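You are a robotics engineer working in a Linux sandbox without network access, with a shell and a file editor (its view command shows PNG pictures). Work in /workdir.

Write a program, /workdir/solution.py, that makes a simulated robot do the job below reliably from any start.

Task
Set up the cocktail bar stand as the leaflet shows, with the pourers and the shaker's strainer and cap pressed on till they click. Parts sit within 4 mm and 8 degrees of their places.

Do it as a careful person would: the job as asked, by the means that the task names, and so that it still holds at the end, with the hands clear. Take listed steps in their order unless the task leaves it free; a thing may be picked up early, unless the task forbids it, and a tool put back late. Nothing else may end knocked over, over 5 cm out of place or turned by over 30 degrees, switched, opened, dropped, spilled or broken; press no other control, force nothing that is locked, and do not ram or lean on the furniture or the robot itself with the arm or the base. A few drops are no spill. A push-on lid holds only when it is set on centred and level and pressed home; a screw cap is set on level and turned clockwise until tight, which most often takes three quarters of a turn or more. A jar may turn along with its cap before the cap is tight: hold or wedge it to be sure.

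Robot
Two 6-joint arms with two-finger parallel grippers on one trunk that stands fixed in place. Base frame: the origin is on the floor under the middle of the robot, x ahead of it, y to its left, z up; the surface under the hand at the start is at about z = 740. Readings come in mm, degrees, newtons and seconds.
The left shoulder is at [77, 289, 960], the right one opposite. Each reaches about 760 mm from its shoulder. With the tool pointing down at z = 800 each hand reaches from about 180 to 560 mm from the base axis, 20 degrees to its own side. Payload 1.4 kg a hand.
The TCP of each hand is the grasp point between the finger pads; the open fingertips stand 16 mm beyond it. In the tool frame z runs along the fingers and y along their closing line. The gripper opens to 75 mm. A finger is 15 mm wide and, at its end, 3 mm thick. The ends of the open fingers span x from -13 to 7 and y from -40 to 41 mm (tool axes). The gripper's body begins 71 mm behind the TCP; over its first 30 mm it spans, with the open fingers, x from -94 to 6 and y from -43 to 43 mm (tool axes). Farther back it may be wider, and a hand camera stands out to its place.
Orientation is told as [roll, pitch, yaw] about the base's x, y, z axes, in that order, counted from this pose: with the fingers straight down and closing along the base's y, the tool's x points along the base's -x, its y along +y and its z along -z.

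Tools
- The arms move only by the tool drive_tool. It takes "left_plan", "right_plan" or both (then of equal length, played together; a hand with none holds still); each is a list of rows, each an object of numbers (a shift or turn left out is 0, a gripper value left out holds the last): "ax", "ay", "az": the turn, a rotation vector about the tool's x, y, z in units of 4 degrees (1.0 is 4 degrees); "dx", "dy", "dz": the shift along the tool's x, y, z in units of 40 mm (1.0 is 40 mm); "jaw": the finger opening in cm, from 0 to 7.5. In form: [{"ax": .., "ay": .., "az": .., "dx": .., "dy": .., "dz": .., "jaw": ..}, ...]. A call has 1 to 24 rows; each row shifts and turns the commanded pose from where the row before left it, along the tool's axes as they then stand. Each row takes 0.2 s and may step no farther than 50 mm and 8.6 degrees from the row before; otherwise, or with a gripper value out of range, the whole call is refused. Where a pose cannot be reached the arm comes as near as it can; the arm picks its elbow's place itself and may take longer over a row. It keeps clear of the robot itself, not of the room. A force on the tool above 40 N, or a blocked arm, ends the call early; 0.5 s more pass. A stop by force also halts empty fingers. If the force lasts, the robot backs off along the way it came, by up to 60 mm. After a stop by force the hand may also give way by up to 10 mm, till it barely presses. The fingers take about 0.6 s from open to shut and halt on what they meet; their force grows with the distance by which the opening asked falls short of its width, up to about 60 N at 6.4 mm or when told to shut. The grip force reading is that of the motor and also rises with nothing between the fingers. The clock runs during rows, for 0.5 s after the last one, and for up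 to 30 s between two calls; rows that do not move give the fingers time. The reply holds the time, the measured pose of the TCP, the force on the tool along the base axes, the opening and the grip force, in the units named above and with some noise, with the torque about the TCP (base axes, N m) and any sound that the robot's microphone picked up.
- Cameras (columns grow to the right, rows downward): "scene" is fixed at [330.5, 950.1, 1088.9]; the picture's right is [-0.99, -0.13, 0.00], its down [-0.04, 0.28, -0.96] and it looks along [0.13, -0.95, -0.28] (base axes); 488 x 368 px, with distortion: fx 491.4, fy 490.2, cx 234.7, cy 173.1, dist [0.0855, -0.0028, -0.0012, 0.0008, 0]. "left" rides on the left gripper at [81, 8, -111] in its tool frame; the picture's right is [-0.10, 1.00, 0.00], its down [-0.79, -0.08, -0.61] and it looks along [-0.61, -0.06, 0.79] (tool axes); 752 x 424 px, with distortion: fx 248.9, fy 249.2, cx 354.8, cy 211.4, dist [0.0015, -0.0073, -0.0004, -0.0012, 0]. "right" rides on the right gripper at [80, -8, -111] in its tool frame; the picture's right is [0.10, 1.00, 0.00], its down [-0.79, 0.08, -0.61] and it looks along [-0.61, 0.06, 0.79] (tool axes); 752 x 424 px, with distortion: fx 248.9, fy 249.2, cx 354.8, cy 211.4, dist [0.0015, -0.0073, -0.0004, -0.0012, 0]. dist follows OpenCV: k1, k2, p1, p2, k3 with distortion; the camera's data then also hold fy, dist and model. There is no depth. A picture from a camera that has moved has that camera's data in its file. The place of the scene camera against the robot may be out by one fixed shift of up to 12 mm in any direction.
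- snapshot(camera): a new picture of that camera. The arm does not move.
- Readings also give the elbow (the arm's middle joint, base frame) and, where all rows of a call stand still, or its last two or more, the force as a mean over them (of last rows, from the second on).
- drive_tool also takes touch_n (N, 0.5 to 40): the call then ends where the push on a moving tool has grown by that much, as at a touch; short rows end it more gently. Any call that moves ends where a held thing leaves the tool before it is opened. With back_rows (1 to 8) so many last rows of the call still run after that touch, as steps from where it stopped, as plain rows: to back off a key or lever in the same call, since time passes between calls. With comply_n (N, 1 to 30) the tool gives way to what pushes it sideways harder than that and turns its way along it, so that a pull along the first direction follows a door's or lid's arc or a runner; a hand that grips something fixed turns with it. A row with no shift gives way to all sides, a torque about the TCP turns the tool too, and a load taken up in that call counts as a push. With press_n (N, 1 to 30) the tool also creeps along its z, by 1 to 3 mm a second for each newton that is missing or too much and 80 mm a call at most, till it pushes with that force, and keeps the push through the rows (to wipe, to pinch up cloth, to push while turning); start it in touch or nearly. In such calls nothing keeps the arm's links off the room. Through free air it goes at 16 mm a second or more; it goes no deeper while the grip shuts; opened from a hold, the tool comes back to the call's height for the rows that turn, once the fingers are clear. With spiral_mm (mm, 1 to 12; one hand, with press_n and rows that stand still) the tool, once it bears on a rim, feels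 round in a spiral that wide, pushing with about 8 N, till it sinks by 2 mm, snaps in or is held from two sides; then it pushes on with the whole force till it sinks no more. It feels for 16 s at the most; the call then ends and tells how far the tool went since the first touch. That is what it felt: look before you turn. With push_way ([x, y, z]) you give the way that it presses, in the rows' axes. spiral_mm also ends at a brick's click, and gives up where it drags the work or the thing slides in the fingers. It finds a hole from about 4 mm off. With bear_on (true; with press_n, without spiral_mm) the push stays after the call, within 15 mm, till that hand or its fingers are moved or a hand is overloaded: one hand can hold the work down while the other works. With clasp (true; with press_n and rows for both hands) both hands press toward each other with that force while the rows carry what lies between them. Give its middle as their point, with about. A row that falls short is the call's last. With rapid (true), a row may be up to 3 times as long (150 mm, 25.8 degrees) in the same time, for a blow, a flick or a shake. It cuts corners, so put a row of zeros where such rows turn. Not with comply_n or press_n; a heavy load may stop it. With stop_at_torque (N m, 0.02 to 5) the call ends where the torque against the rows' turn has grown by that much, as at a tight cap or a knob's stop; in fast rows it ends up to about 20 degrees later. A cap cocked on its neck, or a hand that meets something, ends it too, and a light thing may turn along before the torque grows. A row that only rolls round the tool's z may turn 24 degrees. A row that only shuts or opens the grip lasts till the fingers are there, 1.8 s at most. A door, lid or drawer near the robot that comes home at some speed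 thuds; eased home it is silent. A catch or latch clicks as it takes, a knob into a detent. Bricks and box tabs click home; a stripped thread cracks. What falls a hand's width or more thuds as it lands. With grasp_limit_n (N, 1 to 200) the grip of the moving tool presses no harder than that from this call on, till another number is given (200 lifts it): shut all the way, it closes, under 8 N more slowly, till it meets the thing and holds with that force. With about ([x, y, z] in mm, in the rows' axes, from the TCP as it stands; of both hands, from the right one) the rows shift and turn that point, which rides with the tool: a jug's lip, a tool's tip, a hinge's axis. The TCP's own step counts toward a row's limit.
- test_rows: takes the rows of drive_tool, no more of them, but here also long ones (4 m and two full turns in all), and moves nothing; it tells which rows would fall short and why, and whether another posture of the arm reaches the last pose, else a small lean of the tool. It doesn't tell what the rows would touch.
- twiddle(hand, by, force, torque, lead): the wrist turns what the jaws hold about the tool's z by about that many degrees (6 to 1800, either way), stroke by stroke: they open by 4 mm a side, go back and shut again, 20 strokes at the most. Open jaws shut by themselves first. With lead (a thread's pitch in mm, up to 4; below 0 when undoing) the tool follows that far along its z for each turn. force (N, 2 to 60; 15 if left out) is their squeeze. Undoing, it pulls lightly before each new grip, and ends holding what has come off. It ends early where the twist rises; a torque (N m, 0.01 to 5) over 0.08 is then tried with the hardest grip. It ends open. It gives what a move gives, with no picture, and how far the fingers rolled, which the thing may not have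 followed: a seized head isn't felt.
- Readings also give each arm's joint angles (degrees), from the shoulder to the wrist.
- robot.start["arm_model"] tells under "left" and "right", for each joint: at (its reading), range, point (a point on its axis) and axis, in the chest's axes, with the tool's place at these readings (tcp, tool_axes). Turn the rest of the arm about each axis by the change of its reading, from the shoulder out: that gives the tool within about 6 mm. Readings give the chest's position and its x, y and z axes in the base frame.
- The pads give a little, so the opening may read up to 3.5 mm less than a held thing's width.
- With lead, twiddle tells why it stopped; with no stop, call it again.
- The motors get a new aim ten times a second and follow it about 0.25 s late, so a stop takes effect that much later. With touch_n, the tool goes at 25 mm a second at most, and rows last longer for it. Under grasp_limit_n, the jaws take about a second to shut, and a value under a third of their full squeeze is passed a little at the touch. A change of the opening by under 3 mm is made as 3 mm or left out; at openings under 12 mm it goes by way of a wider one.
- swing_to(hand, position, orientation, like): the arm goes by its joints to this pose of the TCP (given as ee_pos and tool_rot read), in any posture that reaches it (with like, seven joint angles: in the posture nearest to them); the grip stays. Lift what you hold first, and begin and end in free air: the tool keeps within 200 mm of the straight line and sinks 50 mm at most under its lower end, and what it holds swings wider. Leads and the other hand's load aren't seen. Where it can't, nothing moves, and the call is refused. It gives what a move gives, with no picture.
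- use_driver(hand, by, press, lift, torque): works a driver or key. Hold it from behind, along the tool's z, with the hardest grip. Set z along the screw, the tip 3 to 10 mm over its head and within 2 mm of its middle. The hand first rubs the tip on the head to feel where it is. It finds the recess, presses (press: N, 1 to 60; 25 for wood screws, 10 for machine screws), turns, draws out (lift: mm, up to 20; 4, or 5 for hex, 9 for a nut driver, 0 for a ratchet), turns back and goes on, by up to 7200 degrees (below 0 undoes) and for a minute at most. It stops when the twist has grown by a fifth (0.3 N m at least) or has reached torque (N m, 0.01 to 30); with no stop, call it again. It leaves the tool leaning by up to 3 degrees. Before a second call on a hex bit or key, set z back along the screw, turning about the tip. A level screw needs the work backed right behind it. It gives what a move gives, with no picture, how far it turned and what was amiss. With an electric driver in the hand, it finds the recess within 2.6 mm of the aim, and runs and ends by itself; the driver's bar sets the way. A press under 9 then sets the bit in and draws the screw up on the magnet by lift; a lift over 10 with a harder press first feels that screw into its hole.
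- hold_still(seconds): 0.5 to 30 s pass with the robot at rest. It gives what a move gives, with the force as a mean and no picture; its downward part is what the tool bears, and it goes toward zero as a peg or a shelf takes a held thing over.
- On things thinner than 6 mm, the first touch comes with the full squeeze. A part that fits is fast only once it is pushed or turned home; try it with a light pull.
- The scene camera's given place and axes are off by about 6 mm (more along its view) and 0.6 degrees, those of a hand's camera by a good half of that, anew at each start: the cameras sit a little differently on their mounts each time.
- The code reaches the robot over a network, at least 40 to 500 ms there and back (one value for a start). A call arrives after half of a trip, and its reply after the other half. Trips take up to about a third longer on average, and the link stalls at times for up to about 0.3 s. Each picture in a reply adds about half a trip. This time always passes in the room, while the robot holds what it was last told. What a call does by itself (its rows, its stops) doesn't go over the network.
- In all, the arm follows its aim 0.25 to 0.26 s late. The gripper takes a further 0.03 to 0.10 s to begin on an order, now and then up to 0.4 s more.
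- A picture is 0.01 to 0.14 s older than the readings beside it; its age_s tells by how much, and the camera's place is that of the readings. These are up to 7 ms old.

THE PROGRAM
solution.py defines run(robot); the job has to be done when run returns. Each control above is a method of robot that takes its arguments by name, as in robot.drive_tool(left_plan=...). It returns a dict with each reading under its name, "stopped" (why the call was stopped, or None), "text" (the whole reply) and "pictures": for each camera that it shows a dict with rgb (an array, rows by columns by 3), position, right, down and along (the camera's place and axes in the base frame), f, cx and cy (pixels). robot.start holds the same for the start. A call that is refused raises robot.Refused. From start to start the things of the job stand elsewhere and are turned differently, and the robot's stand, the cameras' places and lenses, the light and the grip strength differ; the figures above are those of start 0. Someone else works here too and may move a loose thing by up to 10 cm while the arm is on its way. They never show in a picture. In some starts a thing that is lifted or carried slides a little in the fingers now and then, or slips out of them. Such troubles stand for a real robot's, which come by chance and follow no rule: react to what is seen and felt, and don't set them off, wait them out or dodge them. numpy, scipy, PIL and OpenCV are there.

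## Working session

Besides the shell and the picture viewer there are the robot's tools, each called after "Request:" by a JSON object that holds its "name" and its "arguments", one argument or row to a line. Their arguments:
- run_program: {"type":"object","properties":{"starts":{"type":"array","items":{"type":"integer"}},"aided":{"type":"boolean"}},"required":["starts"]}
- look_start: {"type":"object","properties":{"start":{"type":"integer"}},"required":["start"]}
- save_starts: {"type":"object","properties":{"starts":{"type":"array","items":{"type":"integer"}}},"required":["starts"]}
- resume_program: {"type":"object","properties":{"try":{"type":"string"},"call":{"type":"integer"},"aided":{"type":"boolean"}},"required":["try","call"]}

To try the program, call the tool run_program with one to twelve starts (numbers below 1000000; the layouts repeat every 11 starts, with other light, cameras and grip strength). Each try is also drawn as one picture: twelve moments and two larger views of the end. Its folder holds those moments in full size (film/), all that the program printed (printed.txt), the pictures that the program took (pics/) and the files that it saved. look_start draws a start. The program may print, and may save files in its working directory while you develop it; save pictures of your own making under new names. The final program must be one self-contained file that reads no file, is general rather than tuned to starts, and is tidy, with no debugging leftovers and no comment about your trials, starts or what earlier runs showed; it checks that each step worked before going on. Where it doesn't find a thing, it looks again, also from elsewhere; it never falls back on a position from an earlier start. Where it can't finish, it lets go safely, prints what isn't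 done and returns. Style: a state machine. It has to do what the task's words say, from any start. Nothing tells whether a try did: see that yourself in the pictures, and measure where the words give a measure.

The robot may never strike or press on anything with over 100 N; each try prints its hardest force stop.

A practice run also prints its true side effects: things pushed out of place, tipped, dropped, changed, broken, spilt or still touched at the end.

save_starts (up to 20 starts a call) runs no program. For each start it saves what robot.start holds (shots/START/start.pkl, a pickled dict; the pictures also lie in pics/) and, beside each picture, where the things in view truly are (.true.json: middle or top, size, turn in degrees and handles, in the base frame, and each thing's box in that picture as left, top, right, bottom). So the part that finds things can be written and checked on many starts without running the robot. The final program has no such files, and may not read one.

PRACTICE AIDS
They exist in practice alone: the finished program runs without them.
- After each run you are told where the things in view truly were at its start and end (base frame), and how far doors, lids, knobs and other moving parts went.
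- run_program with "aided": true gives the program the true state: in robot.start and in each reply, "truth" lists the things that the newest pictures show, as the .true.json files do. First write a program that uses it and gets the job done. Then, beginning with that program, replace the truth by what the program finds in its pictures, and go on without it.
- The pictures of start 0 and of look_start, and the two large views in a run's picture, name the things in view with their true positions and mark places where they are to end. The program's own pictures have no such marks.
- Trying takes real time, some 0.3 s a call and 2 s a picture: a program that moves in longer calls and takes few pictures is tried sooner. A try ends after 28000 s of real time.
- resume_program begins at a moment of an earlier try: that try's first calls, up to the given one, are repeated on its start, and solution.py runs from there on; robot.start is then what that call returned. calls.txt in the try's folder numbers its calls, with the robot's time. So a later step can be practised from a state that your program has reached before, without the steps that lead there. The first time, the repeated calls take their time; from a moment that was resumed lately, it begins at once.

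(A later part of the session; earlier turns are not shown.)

```bash
cd /workdir; cat dev/src/i_world.py dev/src/k_job.py
```

```text
# ---------------------------------------------------------------- what the robot knows of the table

# Tool poses of the left arm (x, y, z, yaw, lean), high above all parts; the right arm's are their mirror images.
PARK = (230, 540, 990, 20, 10)
FIRST_LOOKS = [(420, 520, 960, -20, 12), (560, 230, 965, -25, 25), (440, 300, 950, -75, 0), (440, 120, 960, -10, 12),
               (400, 40, 960, 45, 20), (270, 60, 970, -20, 0), (330, 200, 990, -20, 35), (280, 300, 950, -60, -10)]
OPEN_HAND = hand_balls(75)


def own_pose(side, x, y, z, yaw, lean):
    return np.array([x, SIGN[side] * y, z], float), tool_axes(SIGN[side] * np.radians(yaw), np.radians(lean))


class Part:
    """A part that has been found. `seat` names the step whose place it has taken, and `done` says that it needs no more."""

    def __init__(self, kind, body):
        self.kind, self.body, self.seat, self.done = kind, body, None, False


class World:
    def __init__(self, robot):
        self.stand = Board(STAND_SIZE, STAND_HOLES, STAND_RINGS)
        self.calibration = Calibration(robot.start, self.stand)
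        self.arms = [Arm(robot, side, self.calibration) for side in SIGN]
        self.fixtures, self.parts, self.lost, self.strayed, self.lenses = [], [], [], set(), {}
        self.rack = self.leaflet = self.active = self.area = None

    def solids(self, but=None):
        return self.fixtures + [part.body for part in self.parts if part is not but]

    def seated(self, name):
        return next((part for part in self.parts if part.seat == name), None)

    def obstacles(self, but=None):
        return self.solids(but) + [PLATFORM, TRUNK, *ARM_POSTS]

    def clicks(self):
        return sum(arm.clicks for arm in self.arms)

    def use(self, arm):
        """Only one arm is over the table at a time."""
        if self.active not in (None, arm):
            self.park()
        self.active = arm

    def park(self):
        self.travel(self.active, *own_pose(self.active.side, *PARK), jaw=75)

    def travel(self, arm, tcp, axes, part=None, held=None, jaw=None):
        """Go to a pose by a clear way. `held` is `part` in the tool's frame."""
        self.use(arm)
        if arm.rows > 100:
            with contextlib.suppress(arm.robot.Refused):
                arm.rest()
        balls = hand_balls(min(arm.opening, jaw or 75))
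        if held is not None:
            balls = np.vstack([balls, held.balls()])
        solids = self.obstacles(part)
        rise = self.safe_rise(arm, tcp, axes, solids, balls)
        corners = find_path(arm, arm.joints_for(tcp + rise * UP, axes), solids, balls, held)
        arm.follow(corners, 40 if held is None else 24, jaw)
        if rise:
            arm.feel_down(tcp, axes)

    def safe_rise(self, arm, tcp, axes, solids, balls):
        """How far over a pose the hand is clear of any part that may have been put there meanwhile, as far as the arm reaches."""
        if self.stand.under(tcp) or norm((tcp - arm.pose[0])[:2]) < 40:
            return 0
        rises = np.arange(0, max(TABLE + TIN.length + 16 - (tcp + balls[:, :3] @ axes.T)[:, 2].min(), 1), 8)
        tcp, axes = tcp + rises[:, None] * UP, np.array([axes] * len(rises))
        joints = arm.joints_for(tcp, axes)
        room = np.minimum(joint_room(joints), clearance(solids, arm.side, joints, tcp, axes, balls)[0])
        return rises[np.minimum.accumulate(room) > min(room[0], 3) - .5].max(initial=0)

    # ------------------------------------------------------------ looking

    def fit_stand(self, view, but=None, held=None):
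        """How the stand, with the parts that are seated on it, lies in a view."""
        riders = [part.body for part in self.parts if part.seat and part is not but]
        others = [solid for solid in self.solids(but)[1:] if solid not in riders]
        if held is not None:
            others.append(held.carried(*self.calibration.tool(view.side, view.joints)))
        return self.calibration.fit_stand(view, riders, others)

    def move_stand(self, x, y, yaw):
        origin, axes = self.stand.origin, self.stand.axes
        self.stand.put(x, y, yaw)
        for part in self.parts:
            if part.seat:
                part.body = part.body.moved(self.stand.axes @ axes.T, self.stand.origin - origin, origin)

    def follow_stand(self, views, but=None, held=None):
        """Move the stand, with its parts, if the views show it clearly better elsewhere. Tells whether they do."""
        def fits():
            return np.array([np.r_[twist, found] for twist, _, found in (self.fit_stand(view, but, held) for view in views)])

        origin, level, yaw = self.stand.origin, self.stand.origin[2], self.stand.yaw
        before, grid = fits()[:, 6].mean(), floor_grid([(middle - 300, middle + 300) for middle in origin[:2]])
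        self.move_stand(*place_board(Board(STAND_SIZE, STAND_HOLES, STAND_RINGS), grid, overhead(views, grid, [(level, None)])[level, None],
                                     norm((grid - origin)[..., :2]) < 120, yaw + np.radians(np.arange(-21, 22, 1.5))))
        rough = fits()
        twist = np.average(rough[:, :6], axis=0, weights=rough[:, 6] ** 3 + 1e-9)
        self.move_stand(*(self.stand.origin + twist[3:])[:2], self.stand.yaw + twist[2])
        distance = norm(self.stand.origin - origin) + 150 * abs(self.stand.yaw - yaw)
        moved = fits()[:, 6].mean() > max(1.2 * before + .06, .24) and distance > 6
        say('    follow stand', moved, round(before, 2), fits()[:, 6].mean().round(2), self.stand.origin - origin, round(57.3 * (self.stand.yaw - yaw), 1))  #dbg
        if not moved:
            self.move_stand(*origin[:2], yaw)
        return moved

    def viewpoints(self, targets, count, earlier=(), distances=(190, 280), height=30, sides=None):
        """Arms and tool poses that together show the target points best, given the earlier views."""
        choices = []
        for arm in self.arms:
            aim = targets[RNG.integers(len(targets), size=1500)]
            yaw = np.arctan2(*(aim - arm_base(arm.side)).T[1::-1]) + RNG.uniform(-1.9, 1.9, len(aim))
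            axes = tool_axes(yaw, RNG.uniform(-.2, .8, len(aim)))
            eye = aim - RNG.uniform(*distances, (len(aim), 1)) * (axes @ unit(np.array([-.27, 0, 1])))
            place, mount = self.calibration.mount[arm.side]
            tcp = eye - axes @ place
            joints = arm.joints_for(tcp, axes)
            good = np.flatnonzero((joint_room(joints) > 4) & (tcp[:, 2] > TABLE + height) & (sides is None or sides(eye)))[:250]
            gaps, heights = clearance(self.obstacles(), arm.side, joints[good], tcp[good], axes[good], OPEN_HAND)
            good = good[(gaps > 30) & (heights > height)]
            good = good[~hidden_by(self.solids(), eye[good], aim[good] + 32 * unit(eye - aim)[good])]
            for k in good:
                lens = self.lenses[arm.side]
                lens.eye, lens.axes = eye[k], axes[k] @ mount
                choices.append((arm, tcp[k], axes[k], eye[k], view_weight(lens, targets)))
        if not choices:
            return []
        eyes, weights = np.array([choice[3] for choice in choices]), np.array([choice[4] for choice in choices])
        cover = sum((view_weight(view, targets) for view in earlier), np.full(len(targets), .5))
        worth, chosen = np.array([1 + .2 * (choice[0] is self.active) for choice in choices]), []
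        for _ in range(count):
            best = (worth * (1 / cover - 1 / (cover + weights)).sum(1)).argmax()
            chosen.append(choices[best][:3])
            cover = cover + weights[best]
            worth *= np.minimum(norm(eyes - eyes[best]) / 120, 1)
        return sorted(chosen, key=lambda choice: (choice[0] is not self.active, choice[0].side, choice[1][1] * -SIGN[choice[0].side]))

    def look_at(self, targets, count, **options):
        views = []
        for arm, tcp, axes in self.viewpoints(targets, count, **options):
            with contextlib.suppress(OutOfReach):
                self.travel(arm, tcp, axes, jaw=75)
                views.append(arm.look())
        return views

    def calibrate(self, views):
        """Learn from each view that shows the stand, beginning with those that show it best."""
        def shown(view):
            points = self.stand.edges(view.eye)[0]
            return (view.shows(points) / norm(points - view.eye)).sum()

        rest = sorted(views, key=shown, reverse=True)
        for _ in range(2):
            for view in list(rest):
                self.calibration.pose_view(view)
                twist, information, found = self.fit_stand(view)
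                if found > .4:
                    self.calibration.add(view, twist, information)
                    self.calibration.update(3 if len(self.calibration.sightings[view.side]) < 3 else 1)
                    rest.remove(view)
                view.cache.clear()
        self.calibration.update()
        for view in views:
            self.calibration.pose_view(view)

    def survey(self, scatter):
        """Learn the arms' errors, and find the stand, the rack, the leaflet and the parts."""
        views = []
        self.use(self.arms[1])
        for arm in self.arms:
            arm.rest()
        for arm in self.arms:
            for pose in FIRST_LOOKS + scatter * RNG.uniform(-1, 1, np.shape(FIRST_LOOKS)) * [1, 2, 0, .5, .2]:
                self.travel(arm, *own_pose(arm.side, *pose), jaw=75)
                views.append(arm.look())
            self.calibration.fit_mount(views[-len(FIRST_LOOKS):])
            for view in views[-len(FIRST_LOOKS):]:
                view.mask_hand(*self.calibration.mount[arm.side])
                self.calibration.pose_view(view)
            self.lenses[arm.side] = copy.copy(views[-1])
        self.calibration.guess_stand(views)
        self.calibrate(views)
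        if min(map(len, self.calibration.sightings.values())) < 3:
            raise Trouble('the stand was not found')
        self.rack, self.leaflet = find_rack(views, self.stand), find_leaflet(views, self.stand)
        self.fixtures = [self.stand, self.rack, self.leaflet, *find_bystanders(views, self.stand)]
        x, y, _ = self.stand.origin
        self.area = (x - 330, 800), (y - 620, y + 620)
        more = self.look_at(self.free_cells(self.area, 24), 14, earlier=views, distances=(280, 350), height=165)
        self.calibrate(more)
        self.find([Posture(kind, kind.lies) for kind in KINDS.values()], views + more, self.area, 1.5, .33)
        self.lost = [(kind, None) for kind in KINDS.values() if self.missing(kind)]

    def lose(self, part):
        """The part is not where it was thought to be."""
        self.parts.remove(part)
        self.lost.append((part.kind, part.body.middle))
        self.strayed.add(part.kind)

    def could_be_at(self, place):
        """The loose parts that may have been moved from the table to this place."""
        return [part for part in self.parts if not part.seat and part.kind.floor == TABLE
                and not part.body.lies and norm((part.body.middle - place)[:2]) < 170]

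    def search(self, kind, near):
        """Look for a missing part, however it rests: near where it last was, and then all over the table."""
        areas, views, missing = [(self.area, 14, .33)], [], self.missing(kind)
        if near is not None:
            areas[:0] = [(near[:2, None] + [-reach, reach], count, proof) for reach, count, proof in ((130, 5, .72), (270, 7, .6))]
        postures = [Posture(kind, lying, board, .9 if kind in self.strayed else .4)
                    for board in (None, self.stand, self.rack) for lying in (False, True)
                    if lying or kind.shape.stands or not (board or kind.lies)]
        for area, count, proof in areas:
            cells = self.free_cells(area, 24)
            if len(cells) and self.missing(kind) >= max(missing, 1):
                height = 165 if kind.floor > TABLE else 110
                views += self.look_at(cells, count, earlier=views, distances=(height + 90, height + 170), height=height)
                for view in views[-count:]: keep(view, 'search_' + kind.name, area=area)  #dbg
                self.find(postures, views, area, np.inf, proof)

    def free_cells(self, area, step):
        """Points just over the table in front of the leaflet."""
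        cells = np.mgrid[slice(*area[0], step), slice(*area[1], step), TABLE + 15:TABLE + 16].reshape(3, -1).T
        reach = np.min([norm(cells - arm_base(side)) for side in SIGN], axis=0)
        return cells[(reach < 740) & (self.leaflet.local(cells)[:, 2] > 10 - 200 * (np.abs(self.leaflet.local(cells)[:, 1]) > 220))]

    def missing(self, kind):
        return kind.count - sum(part.kind is kind for part in self.parts)

    def has_room(self, kind, body, overlap=3):
        """Whether a part can be there without being inside something else. The leaflet's pale border mimics a lying stirrer."""
        balls, (_, sideways, ahead) = body.balls()[:, :3], self.leaflet.local(body.middle)
        solids = [solid for solid in self.solids() if body.lies or kind.floor == TABLE or solid is not self.rack]
        return ((ahead > 28 * (kind.shape is STIRRER) or abs(sideways) > 220) and balls[:, 2].min() > TABLE - 12
                and all(solid.distance(balls).min() > -overlap and body.distance(solid.middle) > 0 for solid in solids))

    def look_closely(self, kind, body):
        views, heights = [], np.linspace(0, kind.shape.length, 3) if body.lies else kind.heights[-1:]
        for distances in ((180, 270), (260, 400)):
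            if len(views) < 3:
                views += self.look_at(body.at(heights), 3 - len(views), distances=distances, height=110)
        return views

    def find(self, postures, views, area, trusted, proof):
        """Add the missing parts that the views show. One that scores less than `trusted` must score `proof` in close views."""
        candidates, refuted = find_parts(views, postures, area, self.solids()), []
        while candidates:
            score, kind, body = candidates.pop(0)
            if score < .35 or not self.missing(kind) or refuted.count(kind) > 2 or not self.has_room(kind, body):
                continue
            say('  candidate', kind.name, body.middle, body.axis, round(score, 2), truth(kind, body))  #dbg
            if score < trusted:
                reach = kind.shape.length / 2 + 10
                rivals = [other for other in candidates if other[1] is kind and norm(other[2].middle - body.middle) < reach]
                candidates = [other for other in candidates if not any(other is rival for rival in rivals)]
                close = self.look_closely(kind, body)
                bodies = [body] + [other[2] for other in rivals[:8] if other[0] > .6 * score and self.has_room(*other[1:])]
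                bodies += other_ways(body) if body.lies and not kind.lies else []
                score, body = max((confirm(close, kind, body, self.solids()) for body in bodies), key=lambda fit: fit[0])
                say('  confirmed', round(score, 2), body.middle, body.axis, truth(kind, body))  #dbg
            if score > proof and self.has_room(kind, body, 12 if score > .72 else 3):
                self.parts.append(Part(kind, find_label(views, body, self.solids()) if kind.shape is BOTTLE else body))
            else:
                refuted.append(kind)


# ---------------------------------------------------------------- the job

def side_grips(shape, height, leans, best=15, **options):
    return [side_grip(shape, height, lean, min(((lean - best) / 22) ** 2, 4), **options) for lean in leans]


def press_grips(shape, height, width, x=2.):
    """The fingertips closed to `width` just over a shoulder of the part, so that they bear on it. The part's axis meets them at `x`."""
    return [Grip(grip.held, width, grip.penalty) for grip in side_grips(shape, height, (0, 8, 16, 24, 32, 40), 8, pad=(x, 0., 16.))]


LOW_PAD = (-1., 0., 10.)
LEANS = (-20, -10, 0, 10, 20, 30, 40, 47)
GRIP_HEIGHTS = {BOTTLE: 42, JAR: 42, TIN: 84, JIGGER: 46, STRAINER: 40, CAP: 14, MUDDLER: 129, STIRRER: 141, PICK: 80}
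GRIPS = {BOTTLE: side_grips(BOTTLE, 42, LEANS),
         JAR: side_grips(JAR, 42, LEANS),
         TIN: side_grips(TIN, 84, (*LEANS, 53)),
         JIGGER: side_grips(JIGGER, 46, LEANS),
         STRAINER: side_grips(STRAINER, 40, LEANS, pad=LOW_PAD),
         CAP: side_grips(CAP, 14, LEANS, pad=LOW_PAD),
         MUDDLER: side_grips(MUDDLER, 129, (*LEANS, 35)),
         STIRRER: side_grips(STIRRER, 141, (0, 10, 20, 26, 32)) + side_grips(STIRRER, 72, (62, 68), pad=(-1., 0., 4.)),
         PICK: side_grips(PICK, 80, LEANS[2:], spare=7),
         POURER: side_grips(POURER, 19, (62, 70, 78), best=66, pad=(-3., 0., 10.), spare=8)
         + side_grips(POURER, 17.2, (90, 105, 120, 135), best=100, pad=LOW_PAD, spare=8)
         + side_grips(POURER, 17.2, (-90, -75, -60, -45), best=-80, pad=LOW_PAD, spare=8)
         + [end_grip(POURER, sign, 20) for sign in (1, -1)]}
FALLEN_GRIPS = {shape: side_grips(shape, height, (54, 61, 68), best=54, pad=LOW_PAD) for shape, height in GRIP_HEIGHTS.items()}
FALLEN_GRIPS[STIRRER] += side_grips(STIRRER, 72, (61, 68), best=64, pad=(-1., 0., 11.5))
LOW_GRIPS = {shape: [Grip(grip.held, grip.width, 8., rough=True) for grip in side_grips(shape, 11, (-20, -30, -40), pad=LOW_PAD)]
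             for shape in (STRAINER, CAP)}
# For a part that stays in its seat, to press it home or to turn it.
SEATED_GRIPS = {**GRIPS, POURER: press_grips(POURER, 32.5, 5), STRAINER: press_grips(STRAINER, 34, 28), CAP: press_grips(CAP, 24, 0, 7.5)}


def usual_grips(part):
    return GRIPS[part.kind.shape] + FALLEN_GRIPS.get(part.kind.shape, []) * part.body.lies


def nearest_pose(grip, body, axes):
    """Of the poses that hold `body` by this grip, the one that is turned least from `axes`."""
    spin = body.axes.T @ axes @ grip.held.axes
    return grip.poses(body, turn(np.arctan2(spin[1, 0] - spin[0, 1], spin[0, 0] + spin[1, 1]) * UP))


class Entry:
    """How a foot gets past a rim: it is set down tilted and `short` of the middle, drawn on to `drag`, and righted.

    It is drawn with `pull` newtons and pushed down with `push`. Later tries aim off by multiples of `stride`.
    The part is in once it has sunk by the share `enough` of the socket's depth.
    """

    def __init__(self, tilt, short, drag, pull, push, stride, enough=.5):
        self.tilt, self.short, self.drag, self.pull, self.push, self.stride = np.radians(tilt), short, drag, pull, push, stride
        self.enough = enough

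    def path(self, held, axes, mouth, way):
        """The tool's poses from the touch on the rim onward, and the foot's force in each."""
        rows = np.cumsum([0, 5, 3 + int(self.tilt / .05), 2])
        keys = [(-self.short, 0, self.tilt, 0, .3), (self.drag, -1, self.tilt, 1, .3), (self.drag, -4, 0, .6, 1), (0, -6, 0, 0, 1)]
        ahead, height, tilt, pull, push = (np.interp(np.arange(rows[-1] + 1), rows, key)[:, None] for key in np.array(keys).T)
        axes = turn(tilt * np.cross(UP, way)) @ axes
        return mouth + ahead * way + height * UP - axes @ held.foot, axes, pull * self.pull * way - push * self.push * UP


WELL, COVER = Entry(8, 3, 6, 1.2, 4, 3), Entry(8, -3, -6, -.6, 3, 3)
CORK, PIN = Entry(20, 3, 3.5, .4, 2.5, 3.5, .36), Entry(0, 0, 0, 0, 1, 1.5)


class Step:
    """One part to seat: in a hole of the stand, or on the part of an earlier step. `depth` is how far it sinks."""

    def __init__(self, name, kind, entry, depth, base=None):
        self.name, self.kind, self.entry, self.depth, self.base = name, KINDS[kind], entry, depth, base


STEPS = {step.name: step for step in (
    *(Step(colour, colour, WELL, 14) for colour in ('orange', 'green', 'red')),
    *(Step(f'{colour} pourer', 'pourer', CORK, 11.5, colour) for colour in ('orange', 'green', 'red')),
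    Step('tin', 'tin', WELL, 12), Step('strainer', 'strainer', COVER, 9, 'tin'), Step('cap', 'cap', COVER, 11.5, 'strainer'),
    Step('jigger', 'jigger', WELL, 10), Step('jar', 'jar', WELL, 12),
    Step('stirrer', 'stirrer', PIN, 27), Step('muddler', 'muddler', WELL, 22),
    *(Step(hole, 'pick', PIN, 26) for hole in PICK_HOLES))}


def stack_on(name):
    """The names of a step and of those whose parts ride on its part."""
    return [name] + [above for step in STEPS.values() if step.base == name for above in stack_on(step.name)]


def seat_of(world, step):
    if step.base:
        rim = (world.seated(step.base) or seat_of(world, STEPS[step.base])).body
    elif step.entry is PIN:
        inner = STAND_HOLES[step.name][2]
        outer = inner + COLLAR_WIDTH
        rim = Body(Shape([(0, outer), (COLLAR_HEIGHT, outer)], [(COLLAR_HEIGHT, outer), (COLLAR_HEIGHT, inner)]),
                   world.stand.hole(step.name))
    else:
        rim = None
    mouth = rim.at(rim.shape.length) if rim else world.stand.hole(step.name)
    return Spot(Body(step.kind.shape, mouth - step.depth * UP, UP, -world.stand.axes[:, 0]), step.depth, rim)


def table_spots(world, part, upright, lying):
    """Places on the bare table, near the arms and away from its edges, where a part can be put down."""
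    kind, solids = part.kind, world.solids(part)
    x, y, _ = world.stand.origin
    cells = world.free_cells(((x - 205, x + 20), (y - 440, y + 441)), 20) * [1, 1, 0]
    room = np.min([solid.distance(cells + (TABLE + 15) * UP) for solid in solids], axis=0) - kind.shape.radius
    reach = np.array([norm((cells - arm_base(side))[:, :2]) for side in SIGN])
    poses = [kind.resting(False, TABLE)] * upright + [kind.resting(True, TABLE, yaw) for yaw in np.arange(12 * lying) * np.pi / 6]
    bodies = []
    for off in (np.abs(reach[0] - 330), np.abs(reach[1] - 330), reach.max(0) - 330):
        worth = np.minimum(room, 90) - .4 * off - 1000 * (room < 30)
        for _ in range(2):
            cell = cells[worth.argmax()]
            worth -= 100 * (norm(cells - cell) < 90)
            bodies += [pose.moved(shift=cell) for pose in poses]
    return [Spot(body) for body in bodies if min(solid.distance(body.balls()[:, :3]).min() for solid in solids) > 15]


def routes(world, step, part, staged):
    """The direct way of a part to its seat, or the ways that may put it down in between for a new grip."""
    shape, solids = part.kind.shape, world.obstacles(part)
    grips, spots = usual_grips(part), [seat_of(world, step)]
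    if staged:
        spots += table_spots(world, part, shape.stands, part.body.lies)
        grips += fetching_grips(world.arms, part, solids)
        if shape is PICK:
            spots += [seat_of(world, STEPS[hole]) for hole in PICK_HOLES if hole != step.name and not world.seated(hole)]
    return Route(world.arms, grips, spots, solids)


def pick_cost(world, part, solids):
    """The cost of the easiest way to take a part from among these solids."""
    return min(least_cost(world.arms, grip, part, solids) for grip in usual_grips(part) + fetching_grips(world.arms, part, solids))


def walled_in(world, part):
    """Whether the parts that go on the stand before this one will make it much harder to pick up."""
    if world.stand.distance(part.body.middle) > 170:
        return False
    earlier = itertools.takewhile(lambda step: step.kind is not part.kind, STEPS.values())
    now = world.obstacles(part)
    later = now + [seat_of(world, step).body for step in earlier]
    return pick_cost(world, part, later) > pick_cost(world, part, now) + 4


def in_the_way(world, part):
    """The loose parts that make this one much harder to pick up, and that can be stood elsewhere."""
    solids = world.obstacles(part)
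    cost = pick_cost(world, part, solids)
    return [other for other in world.parts
            if other is not part and not other.seat and other.kind.shape.stands and other.body.distance(part.body.middle) < 130
            and pick_cost(world, part, [solid for solid in solids if solid is not other.body]) < cost - 15]
```

```bash
cd /workdir; cat dev/src/h_plan.py dev/src/g_room.py dev/src/j_handle.py
```

```text
# ---------------------------------------------------------------- choosing how to hold a part

SPINS = turn(np.radians(np.arange(0, 360, 10))[:, None] * UP)


class Grip:
    """A way to hold a part: the part in the tool's frame, its width between the pads, and a penalty.

    A rough grip is good enough to fetch the part, but not to seat it.
    """

    def __init__(self, held, width, penalty, spare=9., rough=False):
        self.held, self.width, self.penalty, self.rough = held, width, penalty, rough
        self.opening = min(width + 2 * spare, 75)
        self.balls = hand_balls(self.opening, width)

    def holding(self, held):
        """The same grip, with the part as it has come to sit in it."""
        return Grip(held, self.width, 0., (self.opening - self.width) / 2, self.rough)

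    def poses(self, body, spins=SPINS):
        """The tool's poses that hold `body` so, for each spin about the body's axis."""
        axes = body.axes @ spins @ self.held.axes.T
        return body.foot - axes @ self.held.foot, axes


def side_grip(shape, height, lean, penalty, pad=(-3., 0., 7.), spare=9.):
    """The pads on the part's sides at `height`, the fingers leaning by `lean` degrees from its axis."""
    down = np.array([np.sin(np.radians(lean)), 0, np.cos(np.radians(lean))])
    width = 2 * shape.radius_at(height + np.arange(-8, 9)).max()
    return Grip(Body(shape, pad + height * down, -down, np.cross([0, 1, 0], down)), width, penalty, spare)


def end_grip(shape, sign, penalty):
    """The pads on the two ends of a short part."""
    axis = np.array([0., sign, 0.])
    return Grip(Body(shape, [0, 0, 10.5] - axis * shape.length / 2, axis, (1, 0, 0)), shape.length, penalty)


def rough_grips(kind):
    """Grips all along a lying part, each with the fingers' lowest corner just over the floor."""
    shape, finger = kind.shape, np.mgrid[-40:FINGER_FRONT + .1:.5, 0:1, -20:16.1:.5].reshape(3, -1).T
    finger = finger[finger[:, 0] >= finger_back(finger[:, 2])]
    for height in np.arange(0, shape.length, max(shape.length / 16, 2.5)):
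        for lean in (*range(-144, -35, 18), *range(36, 145, 18)):
            up = np.sign(lean) * turn([0, np.radians(lean), 0])[:, 0]
            over = finger @ up - (finger @ up).min() - min(kind.resting(True, 0).at(height)[2] - .5, 7)
            held = side_grip(shape, height, lean, 0, finger[np.abs(over) < .5].mean(0)).held
            covered = (finger - held.foot) @ held.axis + np.array([[0], [-2.5], [2.5]])
            widths = 2 * np.sqrt((np.interp(covered, *shape.profile.T, 0, 0) ** 2 - over ** 2).clip(.01)).max(1)
            penalty = 6 + 20 / widths[0] + ((abs(lean) - 90) / 30) ** 2 + ((height - .6 * shape.length) / 25) ** 2
            grip = Grip(held, widths[0], penalty, 8., True)
            balls = hand_balls(grip.opening)
            if np.ptp(widths) < 3 and (held.distance(balls[:, :3]) - balls[:, 3]).min() > 3:
                yield grip


class Spot:
    """Where a part is or may be put. In a socket it sinks by `depth`; `rim` is the socket's body, if it has one."""

    def __init__(self, body, depth=0, rim=None):
        self.body, self.depth, self.rim = body, depth, rim
        self.rise = depth + 19 if depth else 14


def present_spot(part):
    spot = Spot(part.body)
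    if not part.body.lies and max(part.body.foot[2], part.kind.floor) > TABLE + 2:
        spot.rise = 34
    return spot


def hover_height(body, grip, axes):
    """How far the open hand must rise from its grip to be above the part."""
    top = (body.at([0, body.shape.length])[:, 2] + body.shape.radius * norm(body.axis[:2])).max()
    return np.maximum(top - (body.foot - axes @ grip.held.foot)[..., 2] + 28, 30)


def way_out(body, axes):
    """The level shift, in the fingers' plane, that takes a part out from under the edge of the robot's platform; else zero."""
    level = unit(np.cross(UP, axes[..., 1]))
    return 60 * level * np.sign(level[..., :1]) * (PLATFORM.distance(np.r_[body.middle[:2], PLATFORM.origin[2]]) < 10)


def awkwardness(arm, tcp, axes, rise, aside, balls, solids):
    """For each tool pose, how awkward it is to come to it from `rise` higher and `aside`; infinite where the arm can't."""
    tcp, axes = np.array([tcp, tcp + aside + .35 * rise * UP, tcp + aside + rise * UP]), np.array([axes] * 3)
    joints = arm.joints_for(tcp, axes)
    room = joint_room(joints).min(0)
    good = (room > -.3) & (axes[0, :, 2, 2] < -.15)
    costs = np.full(len(good), np.inf)
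    if good.any():
        gap, height = clearance(solids, arm.side, joints[:, good].reshape(-1, 6), tcp[:, good].reshape(-1, 3),
                                axes[:, good].reshape(-1, 3, 3), balls)
        gap, height = gap.reshape(3, -1).min(0), height.reshape(3, -1).min(0)
        posture = (joints[0, good, 4] / 1.) ** 2 + (joints[0, good, 5] / 1.8) ** 2 + 30 * axes[0, good, 2, 1] ** 2
        tightness = 14 / gap.clip(2) + 4 * (2 - gap).clip(0) + 2 * (2 - height).clip(0) + 6 * (-height).clip(0)
        stretch = 12 / room[good].clip(1.5) + 6 * (1.5 - room[good]).clip(0)
        costs[good] = np.where((gap > -6) & (height > -3.5), stretch + tightness + posture, np.inf)
    return costs


def foot_out_of_sight(arm, grip):
    """The cost of holding a part so that its foot is near the picture's border or beyond."""
    eye, axes = arm.calibration.mount[arm.side]
    _, low, ahead = (grip.held.foot - eye) @ axes
    return max(np.degrees(np.arctan2(abs(low) - grip.held.shape.profile[0, 1], ahead)) - 32, 0) ** 2 / 2


def stance_costs(arm, grip, spot, solids):
    """For each spin, the cost of taking or leaving a part at a spot."""
    tcp, axes = grip.poses(spot.body)
    rise = np.maximum(hover_height(spot.body, grip, axes), spot.rise)[:, None]
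    costs = awkwardness(arm, tcp, axes, rise, way_out(spot.body, axes), grip.balls, solids) + grip.penalty / 2
    if spot.depth and grip.rough:
        costs[:] = np.inf
    good = np.isfinite(costs)
    if good.any():
        # The spot should be in the camera's sight; a socket is best seen from the front.
        if spot.depth:
            marks = spot.body.at(spot.depth + 3) + (spot.body.shape.profile[0, 1] + 3) * heading(np.arange(4) * np.pi / 2)
        else:
            marks = spot.body.at(np.array([.4, .9]) * spot.body.shape.length) + 6 * UP
        eyes = tcp[good] + (spot.rise if spot.depth else rise[good]) * UP + axes[good] @ arm.calibration.mount[arm.side][0]
        hidden = hidden_by(solids, np.repeat(eyes, len(marks), axis=0), np.tile(marks, (len(eyes), 1)))
        costs[good] += 8 * hidden.reshape(len(eyes), -1).mean(1)
        if spot.depth:
            costs[good] += 2 - 2 * unit((eyes - spot.body.foot)[:, :2]) @ spot.body.front[:2] + foot_out_of_sight(arm, grip)
    return costs


def fingertip_grips(arm, body, solids):
    """A grip at any slant on the collar of a lying pourer, for fetching it out of a tight corner."""
    collar, balls = body.at(17.5), hand_balls(37, 20)

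    def costs(axes, depth):
        skew = np.degrees(np.arcsin(np.abs(axes[..., 1] @ body.axis).clip(0, 1)))
        penalty = 3 + (skew / 14) ** 2 + (depth - 10.5) ** 2 / 2 + 1000 * (skew > 50)
        tcp = collar - depth[:, None] * axes[..., 2]
        return awkwardness(arm, tcp, axes, 40, way_out(body, axes), balls, solids) + penalty, penalty, skew

    axes = turn(RNG.normal(0, .3, (6000, 1)) * heading(RNG.uniform(0, 7, 6000))) @ tool_axes(
        np.arctan2(*(collar - arm_base(arm.side))[1::-1]) + RNG.uniform(-2.2, 2.2, 6000), RNG.uniform(-.3, .9, 6000))
    depth = RNG.uniform(10.5, 13, 6000)
    for spread in (.08, .04, .02):
        best = np.argsort(costs(axes, depth)[0])[:8]
        axes = np.vstack([axes[best], turn(RNG.normal(0, spread, (400, 3))) @ np.repeat(axes[best], 50, axis=0)])
        depth = np.r_[depth[best], np.repeat(depth[best], 50) + RNG.normal(0, .4, 400)].clip(10, 13)
    cost, penalty, skew = costs(axes, depth)
    return [Grip(body.seen_from(collar - depth[k] * axes[k, :, 2], axes[k]), 20 + .15 * skew[k], 2 * penalty[k], 8.5 - .075 * skew[k])
            for k in np.argsort(cost)[:1] if cost[k] < 1000]


def least_cost(arms, grip, part, solids):
    return min(stance_costs(arm, grip, present_spot(part), solids).min() for arm in arms)


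def fetching_grips(arms, part, solids):
    """More grips for a part that rests awkwardly: the few rough ones that are easiest there."""
    grips = rough_grips(part.kind) if part.body.lies else LOW_GRIPS.get(part.kind.shape, [])
    grips = sorted(grips, key=lambda grip: least_cost(arms, grip, part, solids))[:4]
    if part.kind.shape is POURER:
        grips += [grip for arm in arms for grip in fingertip_grips(arm, part.body, solids)]
    return grips


class Route:
    """The cheapest chain of picks and puts that gets a part to its seat, by way of spare spots if need be."""

    STEP = 8.

    def __init__(self, arms, grips, spots, solids):
        """The first spot is the seat. A bottle that doesn't face as the seat's body does has to be turned there."""
        self.ways = [(arm, grip) for arm in arms for grip in grips]
        self.spots, self.solids = spots, solids
        self.costs = np.array([self.table(spot) for spot in spots])
        turns = np.arange(len(SPINS))
        self.plus, self.minus = (turns[:, None] + turns) % len(turns), (turns[:, None] - turns) % len(turns)
        # to_go[spot, k]: the cost from a part at that spot with its front at spin k; in_hand[way, k] likewise.
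        self.to_go = np.full((len(spots), len(turns)), np.inf)
        self.to_go[0] = (spots[0].body.shape is BOTTLE) * (turns > 0) * (12 + 2 * np.minimum(turns, len(turns) - turns))
        for _ in range(4):
            self.in_hand = self.onward()
            self.to_go[1:] = self.STEP + (self.costs[1:, :, None] + self.in_hand[:, self.minus]).min((1, 3))

    def stop_short(self):
        """Go only as far as a spare spot for now."""
        self.to_go[0] = np.inf
        self.in_hand = self.onward()
        return self

    def onward(self):
        return (self.costs[:, :, None] + self.to_go[:, None, self.plus]).min((0, 3))

    def table(self, spot):
        return np.array([stance_costs(arm, grip, spot, self.solids) for arm, grip in self.ways])

    def first_pick(self, spot, noise, failed):
        """Cost, arm, grip and spin for taking the part where it is. Tool axes like those that have `failed` are shunned."""
        costs = self.table(spot) + self.in_hand[:, self.minus[0]]
        axes = np.array([grip.poses(spot.body)[1] for _, grip in self.ways])
        repeats = sum((axes * other).sum((2, 3)) > 2.8 for other in failed)
        way, spin = np.unravel_index((costs + 2 * repeats ** 2 + noise * RNG.random(costs.shape)).argmin(), costs.shape)
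        return costs[way, spin], *self.ways[way], SPINS[spin]

    def next_put(self, arm, grip, noise):
        """Cost, spot and spin for a part that is held by `grip`, whose front is the part's."""
        costs = np.array([stance_costs(arm, grip, spot, self.solids) for spot in self.spots]) + self.to_go
        spot, spin = np.unravel_index((costs + noise * RNG.random(costs.shape)).argmin(), costs.shape)
        return costs[spot, spin], self.spots[spot], SPINS[spin]


# ---------------------------------------------------------------- keeping clear

# The robot's own body, with the margin that the robot keeps from it.
PLATFORM = Board((400, 862, 92), {}).put(-28, 0, 0, floor=777)
ARM_POSTS = [Body(Shape([(0, 65), (290, 65)]), arm_base(side) - 105 * UP) for side in SIGN]
TRUNK = Body(Shape([(0, 130), (600, 130)]), [-120, 0, 800])
FAR = 40.


def clearance(solids, side, joints, tcp, axes, balls):
    """For each pose, the least distance (up to FAR) from the hand's balls to the solids, and to the table."""
    links = forward(side, joints)[2][:, 1:]
    centres = np.concatenate([tcp[:, None] + balls[:, :3] @ axes.transpose(0, 2, 1), links], 1)
    radii = np.r_[balls[:, 3], 48, 42]
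    gaps = np.full(len(tcp), FAR)
    for solid in solids:
        pose, ball = np.nonzero(((centres - solid.middle) ** 2).sum(-1) < (solid.reach + FAR + radii) ** 2)
        np.minimum.at(gaps, pose, solid.distance(centres[pose, ball]) - radii[ball])
    return gaps, (centres[..., 2] - radii).min(1) - TABLE


def find_path(arm, goal, solids, balls, held=None):
    """Corners of a joint path that keeps clear, with a margin that grows away from its ends."""
    if not joint_room(goal) > -1:
        raise OutOfReach(f'a place is out of the {arm.side} arm\'s reach')
    ends = np.array([arm.read, goal])
    end_tcp, end_axes = arm.tool(ends)
    end_gaps, end_heights = clearance(solids, arm.side, ends, end_tcp, end_axes, balls)
    cruise = np.clip(end_heights.min() - 5, 115, 165)

    def cost(paths):
        share = np.linspace(0, 1, 36 // (paths.shape[1] - 1) + 1)[1:, None]
        joints = (paths[:, :-1, None] * (1 - share) + paths[:, 1:, None] * share).reshape(-1, 6)
        tcp, axes = arm.tool(joints)
        gaps, heights = clearance(solids, arm.side, joints, tcp, axes, balls)
        away = tcp[:, None] - end_tcp
        short = ((end_gaps - 1 + .25 * norm(away)).min(1).clip(None, 30) - gaps).clip(0)
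        # Away from its ends a path also clears a part that may have been moved since it was seen.
        short += .4 * ((end_heights - 2 + .8 * norm(away[..., :2])).min(1).clip(None, cruise) - heights).clip(0)
        if held is not None:
            short += 100 * ((end_axes @ held.axis)[:, 2].min() - .1 - (axes @ held.axis)[:, 2]).clip(0)
        short = short.reshape(len(paths), -1)
        return short.max(1) + short.mean(1), norm(np.diff(paths, axis=1) * [1, 1, 1, .5, .5, .3]).sum(1)

    best, (least, _) = ends, cost(ends[None])
    least = least[0]
    mean, spread = np.array([[0, 0, 60., 0]] * 2), np.array([[40, 40, 50, .15]] * 2)
    for _ in range(6):
        if least < 1:
            break
        offsets = mean + spread * RNG.normal(size=(50, 2, 4))
        axes = turn((offsets[..., 3:] * end_axes[:, :, 1]).reshape(-1, 3)).reshape(-1, 2, 3, 3) @ end_axes
        corners = arm.joints_for(end_tcp + offsets[..., :3], axes)
        good = joint_room(corners).min(1) > 2
        if not good.any():
            mean, spread = .7 * mean, 1.2 * spread
            continue
        paths = np.array([[ends[0], *pair, ends[1]] for pair in corners[good]])
        short, length = cost(paths)
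        order = np.argsort(short + length)
        if short[order[0]] < least:
            best, least = paths[order[0]], short[order[0]]
        mean = offsets[good][order[:5]].mean(0)
    if least > 12:
        raise OutOfReach(f'no clear way for the {arm.side} arm')
    return best[1:]


# ---------------------------------------------------------------- close looks

PADS = np.array([-3., 0., 7.])


def spot_check(world, part, view, slack):
    """The resting part as a close view shows it; None unless it is there within `slack` mm."""
    height, spread = part.kind.heights[-1], resting_spread(part.body)
    ray = unit(part.body.at(height) - view.eye)
    # A level view cannot tell how far off the part is.
    spread[3:5, 3:5] -= spread[3, 3] * np.outer(ray[:2], ray[:2]) * np.clip(.95 - 4 * ray[2] ** 2, 0, 1)
    seen, _, found = sight(view, part.kind, part.body, world.solids(part), spread)
    return seen if found and norm(seen.at(height) - part.body.at(height)) < slack else None


def from_hand(arm, view):
    """The same picture, posed in the tool's frame."""
    view = view.like(view.rgb)
    view.eye, view.axes = arm.calibration.mount[arm.side]
    return view


def refit_held(world, part, held, view, proof):
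    """Where a part sits in the hand, in the tool's frame; unchanged if it hardly shows.

    It is taken to have swung between the pads if that fits much better, and to have slid if that fits `proof` times as well.
    """
    arm, solids = world.active, world.solids(part)
    own, (tcp, axes) = from_hand(arm, view), arm.calibration.tool(arm.side, view.joints)
    masked = copy.copy(own)
    masked.free, masked.cache = view.free, {}

    def hidden(points):
        return behind_hand(view.opening, own.eye, points) | hidden_by(solids, view.eye, tcp + points @ axes.T)

    def fit(start, spread, doubt):
        body, _, found = fit_body(own, start, spread, PADS, hidden)
        return found * (.15 + max(masked.colour_fill(body, part.kind.colour, 1), 0)) / doubt, body

    down = np.r_[0, 0, 0, unit(-axes[2] * [1, 0, 1])]
    loose, hinged = (spread_along(np.eye(3), [.015, swing, .015], [shift, .5, shift]) for swing, shift in ((.02, 1.8), (.04, .6)))
    fits = [fit(held, loose, 1)] + [fit(held.moved(turn([0, swing, 0]), 0, PADS), hinged, 1.7) for swing in (-.2, -.1, .1, .2)]
    if proof:
        slid = [held.moved(shift=slide * down[3:]) for slide in range(-15, 36, 5) if slide]
        fits += [fit(body, loose + 4 * np.outer(down, down), proof) for body in slid if body.distance(PADS) < 12]
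    best = int(np.argmax([fit[0] for fit in fits]))  #dbg
    say('    in hand', round(fits[0][0], 3), *(['SWUNG' if best < 5 else 'SLID', round(fits[best][0], 3)] if best else []))  #dbg
    return max([(.03, held), *fits], key=lambda fit: fit[0])[1]


def tip_stations(world, arm, part, held, axes):
    """Three places of the TCP, apart from each other, where the camera sees a held pin's tip against the bare stand."""
    stand, eye = world.stand, axes @ arm.calibration.mount[arm.side][0]
    rays = unit(held.at([0, -8, 12, 24]) @ axes.T - eye)
    along, back = np.mgrid[-150:151:10, 40:101:15].reshape(2, -1, 1)
    tcp = stand.origin - 62 * stand.axes[:, 0] + along * stand.axes[:, 1] - back * rays[0] - axes @ held.foot
    axes = np.array([axes] * len(tcp))
    joints = arm.joints_for(tcp, axes)
    good = joint_room(joints) > 1.5
    tcp, back, eyes = tcp[good], back[good, 0], tcp[good] + eye
    gaps, _ = clearance(world.obstacles(part), arm.side, joints[good], tcp, axes[good], np.vstack([hand_balls(arm.opening), held.balls()]))
    grounds = eyes[:, None] + rays * ((stand.origin[2] - eyes[:, 2:]) / rays[:, 2])[..., None]
    clutter = hidden_by(world.solids(part)[1:], np.repeat(eyes, len(rays), axis=0), grounds.reshape(-1, 3), 8).reshape(-1, len(rays))
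    costs = (clutter | ~stand.under(grounds)).sum(1) + (18 - gaps).clip(0) - back / 60 + norm(tcp - arm.pose[0]) / 120
    stations = []
    while len(stations) < 3 and (costs < 12).any():
        stations.append(tcp[costs.argmin()])
        costs = costs + 99 * (norm(grounds[:, 0] - grounds[costs.argmin(), 0]) < 9)
    return sorted(stations, key=lambda station: station[1])


def refit_tip(arm, held, views):
    """A held pin, moved to where its rod ends: the rod shows bright against the dark stand, and nothing does beyond it.

    A pin that is held by its head swings readily between the pads; one that is held by its rod hardly does.
    """
    eye, length = arm.calibration.mount[arm.side][0], (PADS - held.foot) @ held.axis
    head, width = held.at(length), held.shape.radius_at(20) + 1.4
    side = unit(np.cross(held.axis, eye - head))
    lengthwise, sideways, swing = (12, 6, 8) if length > .75 * held.shape.length else (5, 1.5, 1.5)
    heights, offsets = np.mgrid[-50:46:.5, -12:12:.2]
    places = held.at(heights) + (offsets * (1 - heights / length))[..., None] * side

    def ridge(view):
        left, middle, right = (cv2.blur(np.log(sample(view.contrast(), view.project(places + shift * side))[..., 0] + .05), (5, 3))
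                               for shift in (-width, 0, width))
        return ((middle - np.maximum(left, right)) / .15).clip(-.33, 1)

    total = np.cumsum(np.median([ridge(from_hand(arm, view)) for view in views], axis=0), axis=0)
    ends = np.arange(16, len(total) - 44)
    beyond = cv2.dilate(total[ends] - total[ends - 16], np.ones((1, 41), np.uint8))
    score = .4 * (total[ends + 44] - total[ends]) / 44 + (total[ends + 16] - total[ends] - beyond) / 16
    score -= .12 * np.hypot(heights[ends] / lengthwise, offsets[ends] / sideways)
    row, column = np.unravel_index(score.argmax(), score.shape)
    say('    tip score', round(score.max(), 2))  #dbg
    if score.max() < .55:
        return held
    tips = eye + np.arange(100, 330, .1)[:, None] * unit(places[ends[row], column] - eye)
    tip = tips[np.hypot(norm(tips - head) - length, norm(tips - held.foot) / swing).argmin()]
    return Body(held.shape, tip, unit(head - tip), held.front)


def sight_label(world, part):
    """The bottle, facing as close views of its label's edges show."""
    body = part.body
    outs = heading(np.array([-LABEL_REACH, LABEL_REACH])) @ body.axes.T

    def sides(eyes):
        toward = unit(eyes - body.middle)
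        return (toward @ outs.T).max(1) > .8 * np.sqrt(1 - (toward @ body.axis) ** 2).clip(.55)

    views = world.look_at(body.at(LABEL_HEIGHTS.mean()) + body.shape.radius * outs, 2, distances=(170, 260), height=70, sides=sides)
    for view in views:
        seen = spot_check(world, part, view, 10) or body
        view.eye = view.eye + body.middle - seen.middle
        say('    label view', ang(find_label([view], body, world.solids(part), 4).axes @ body.axes.T))  #dbg
    return find_label(views, body, world.solids(part), 4) if views else body


def find_place(world, part, spot, held, view):
    """The body that the held part will be in its socket, where this view shows that."""
    twist, _, found = world.fit_stand(view, part, held)
    shift = (twist[3:] + np.cross(twist[:3], spot.body.foot - world.stand.origin)) * (found > .15)
    say('    stand', shift, round(found, 2))  #dbg
    if found < .3 and world.follow_stand([view], part, held):
        raise Trouble('the stand has been moved')
    if spot.rim:
        rim = spot.rim.moved(shift=shift)
        others = [held.carried(*world.calibration.tool(view.side, view.joints))]
        others += [solid for solid in world.solids(part) if solid is not spot.rim]
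        top = rim.at(rim.shape.length)
        seen, _, found = fit_body(view, rim, spread_along(np.eye(3), [.005] * 3, [1.2, 1.2, .2]), top,
                                  lambda points: hidden_by(others, view.eye, points), (2, 1.2))
        say('    rim', seen.at(rim.shape.length) - top, round(found, 2))  #dbg
        shift = shift + (seen.at(rim.shape.length) - top) * (found > .2)
    return spot.body.moved(shift=shift)


def square_up(world, view):
    """Pose a view anew, so that it shows the stand in its known place."""
    twist, _, found = world.fit_stand(view)
    if found > .2:
        back = turn(-twist[:3])
        view.eye, view.axes = world.stand.origin + back @ (view.eye - world.stand.origin - twist[3:]), back @ view.axes
    return found > .2
```

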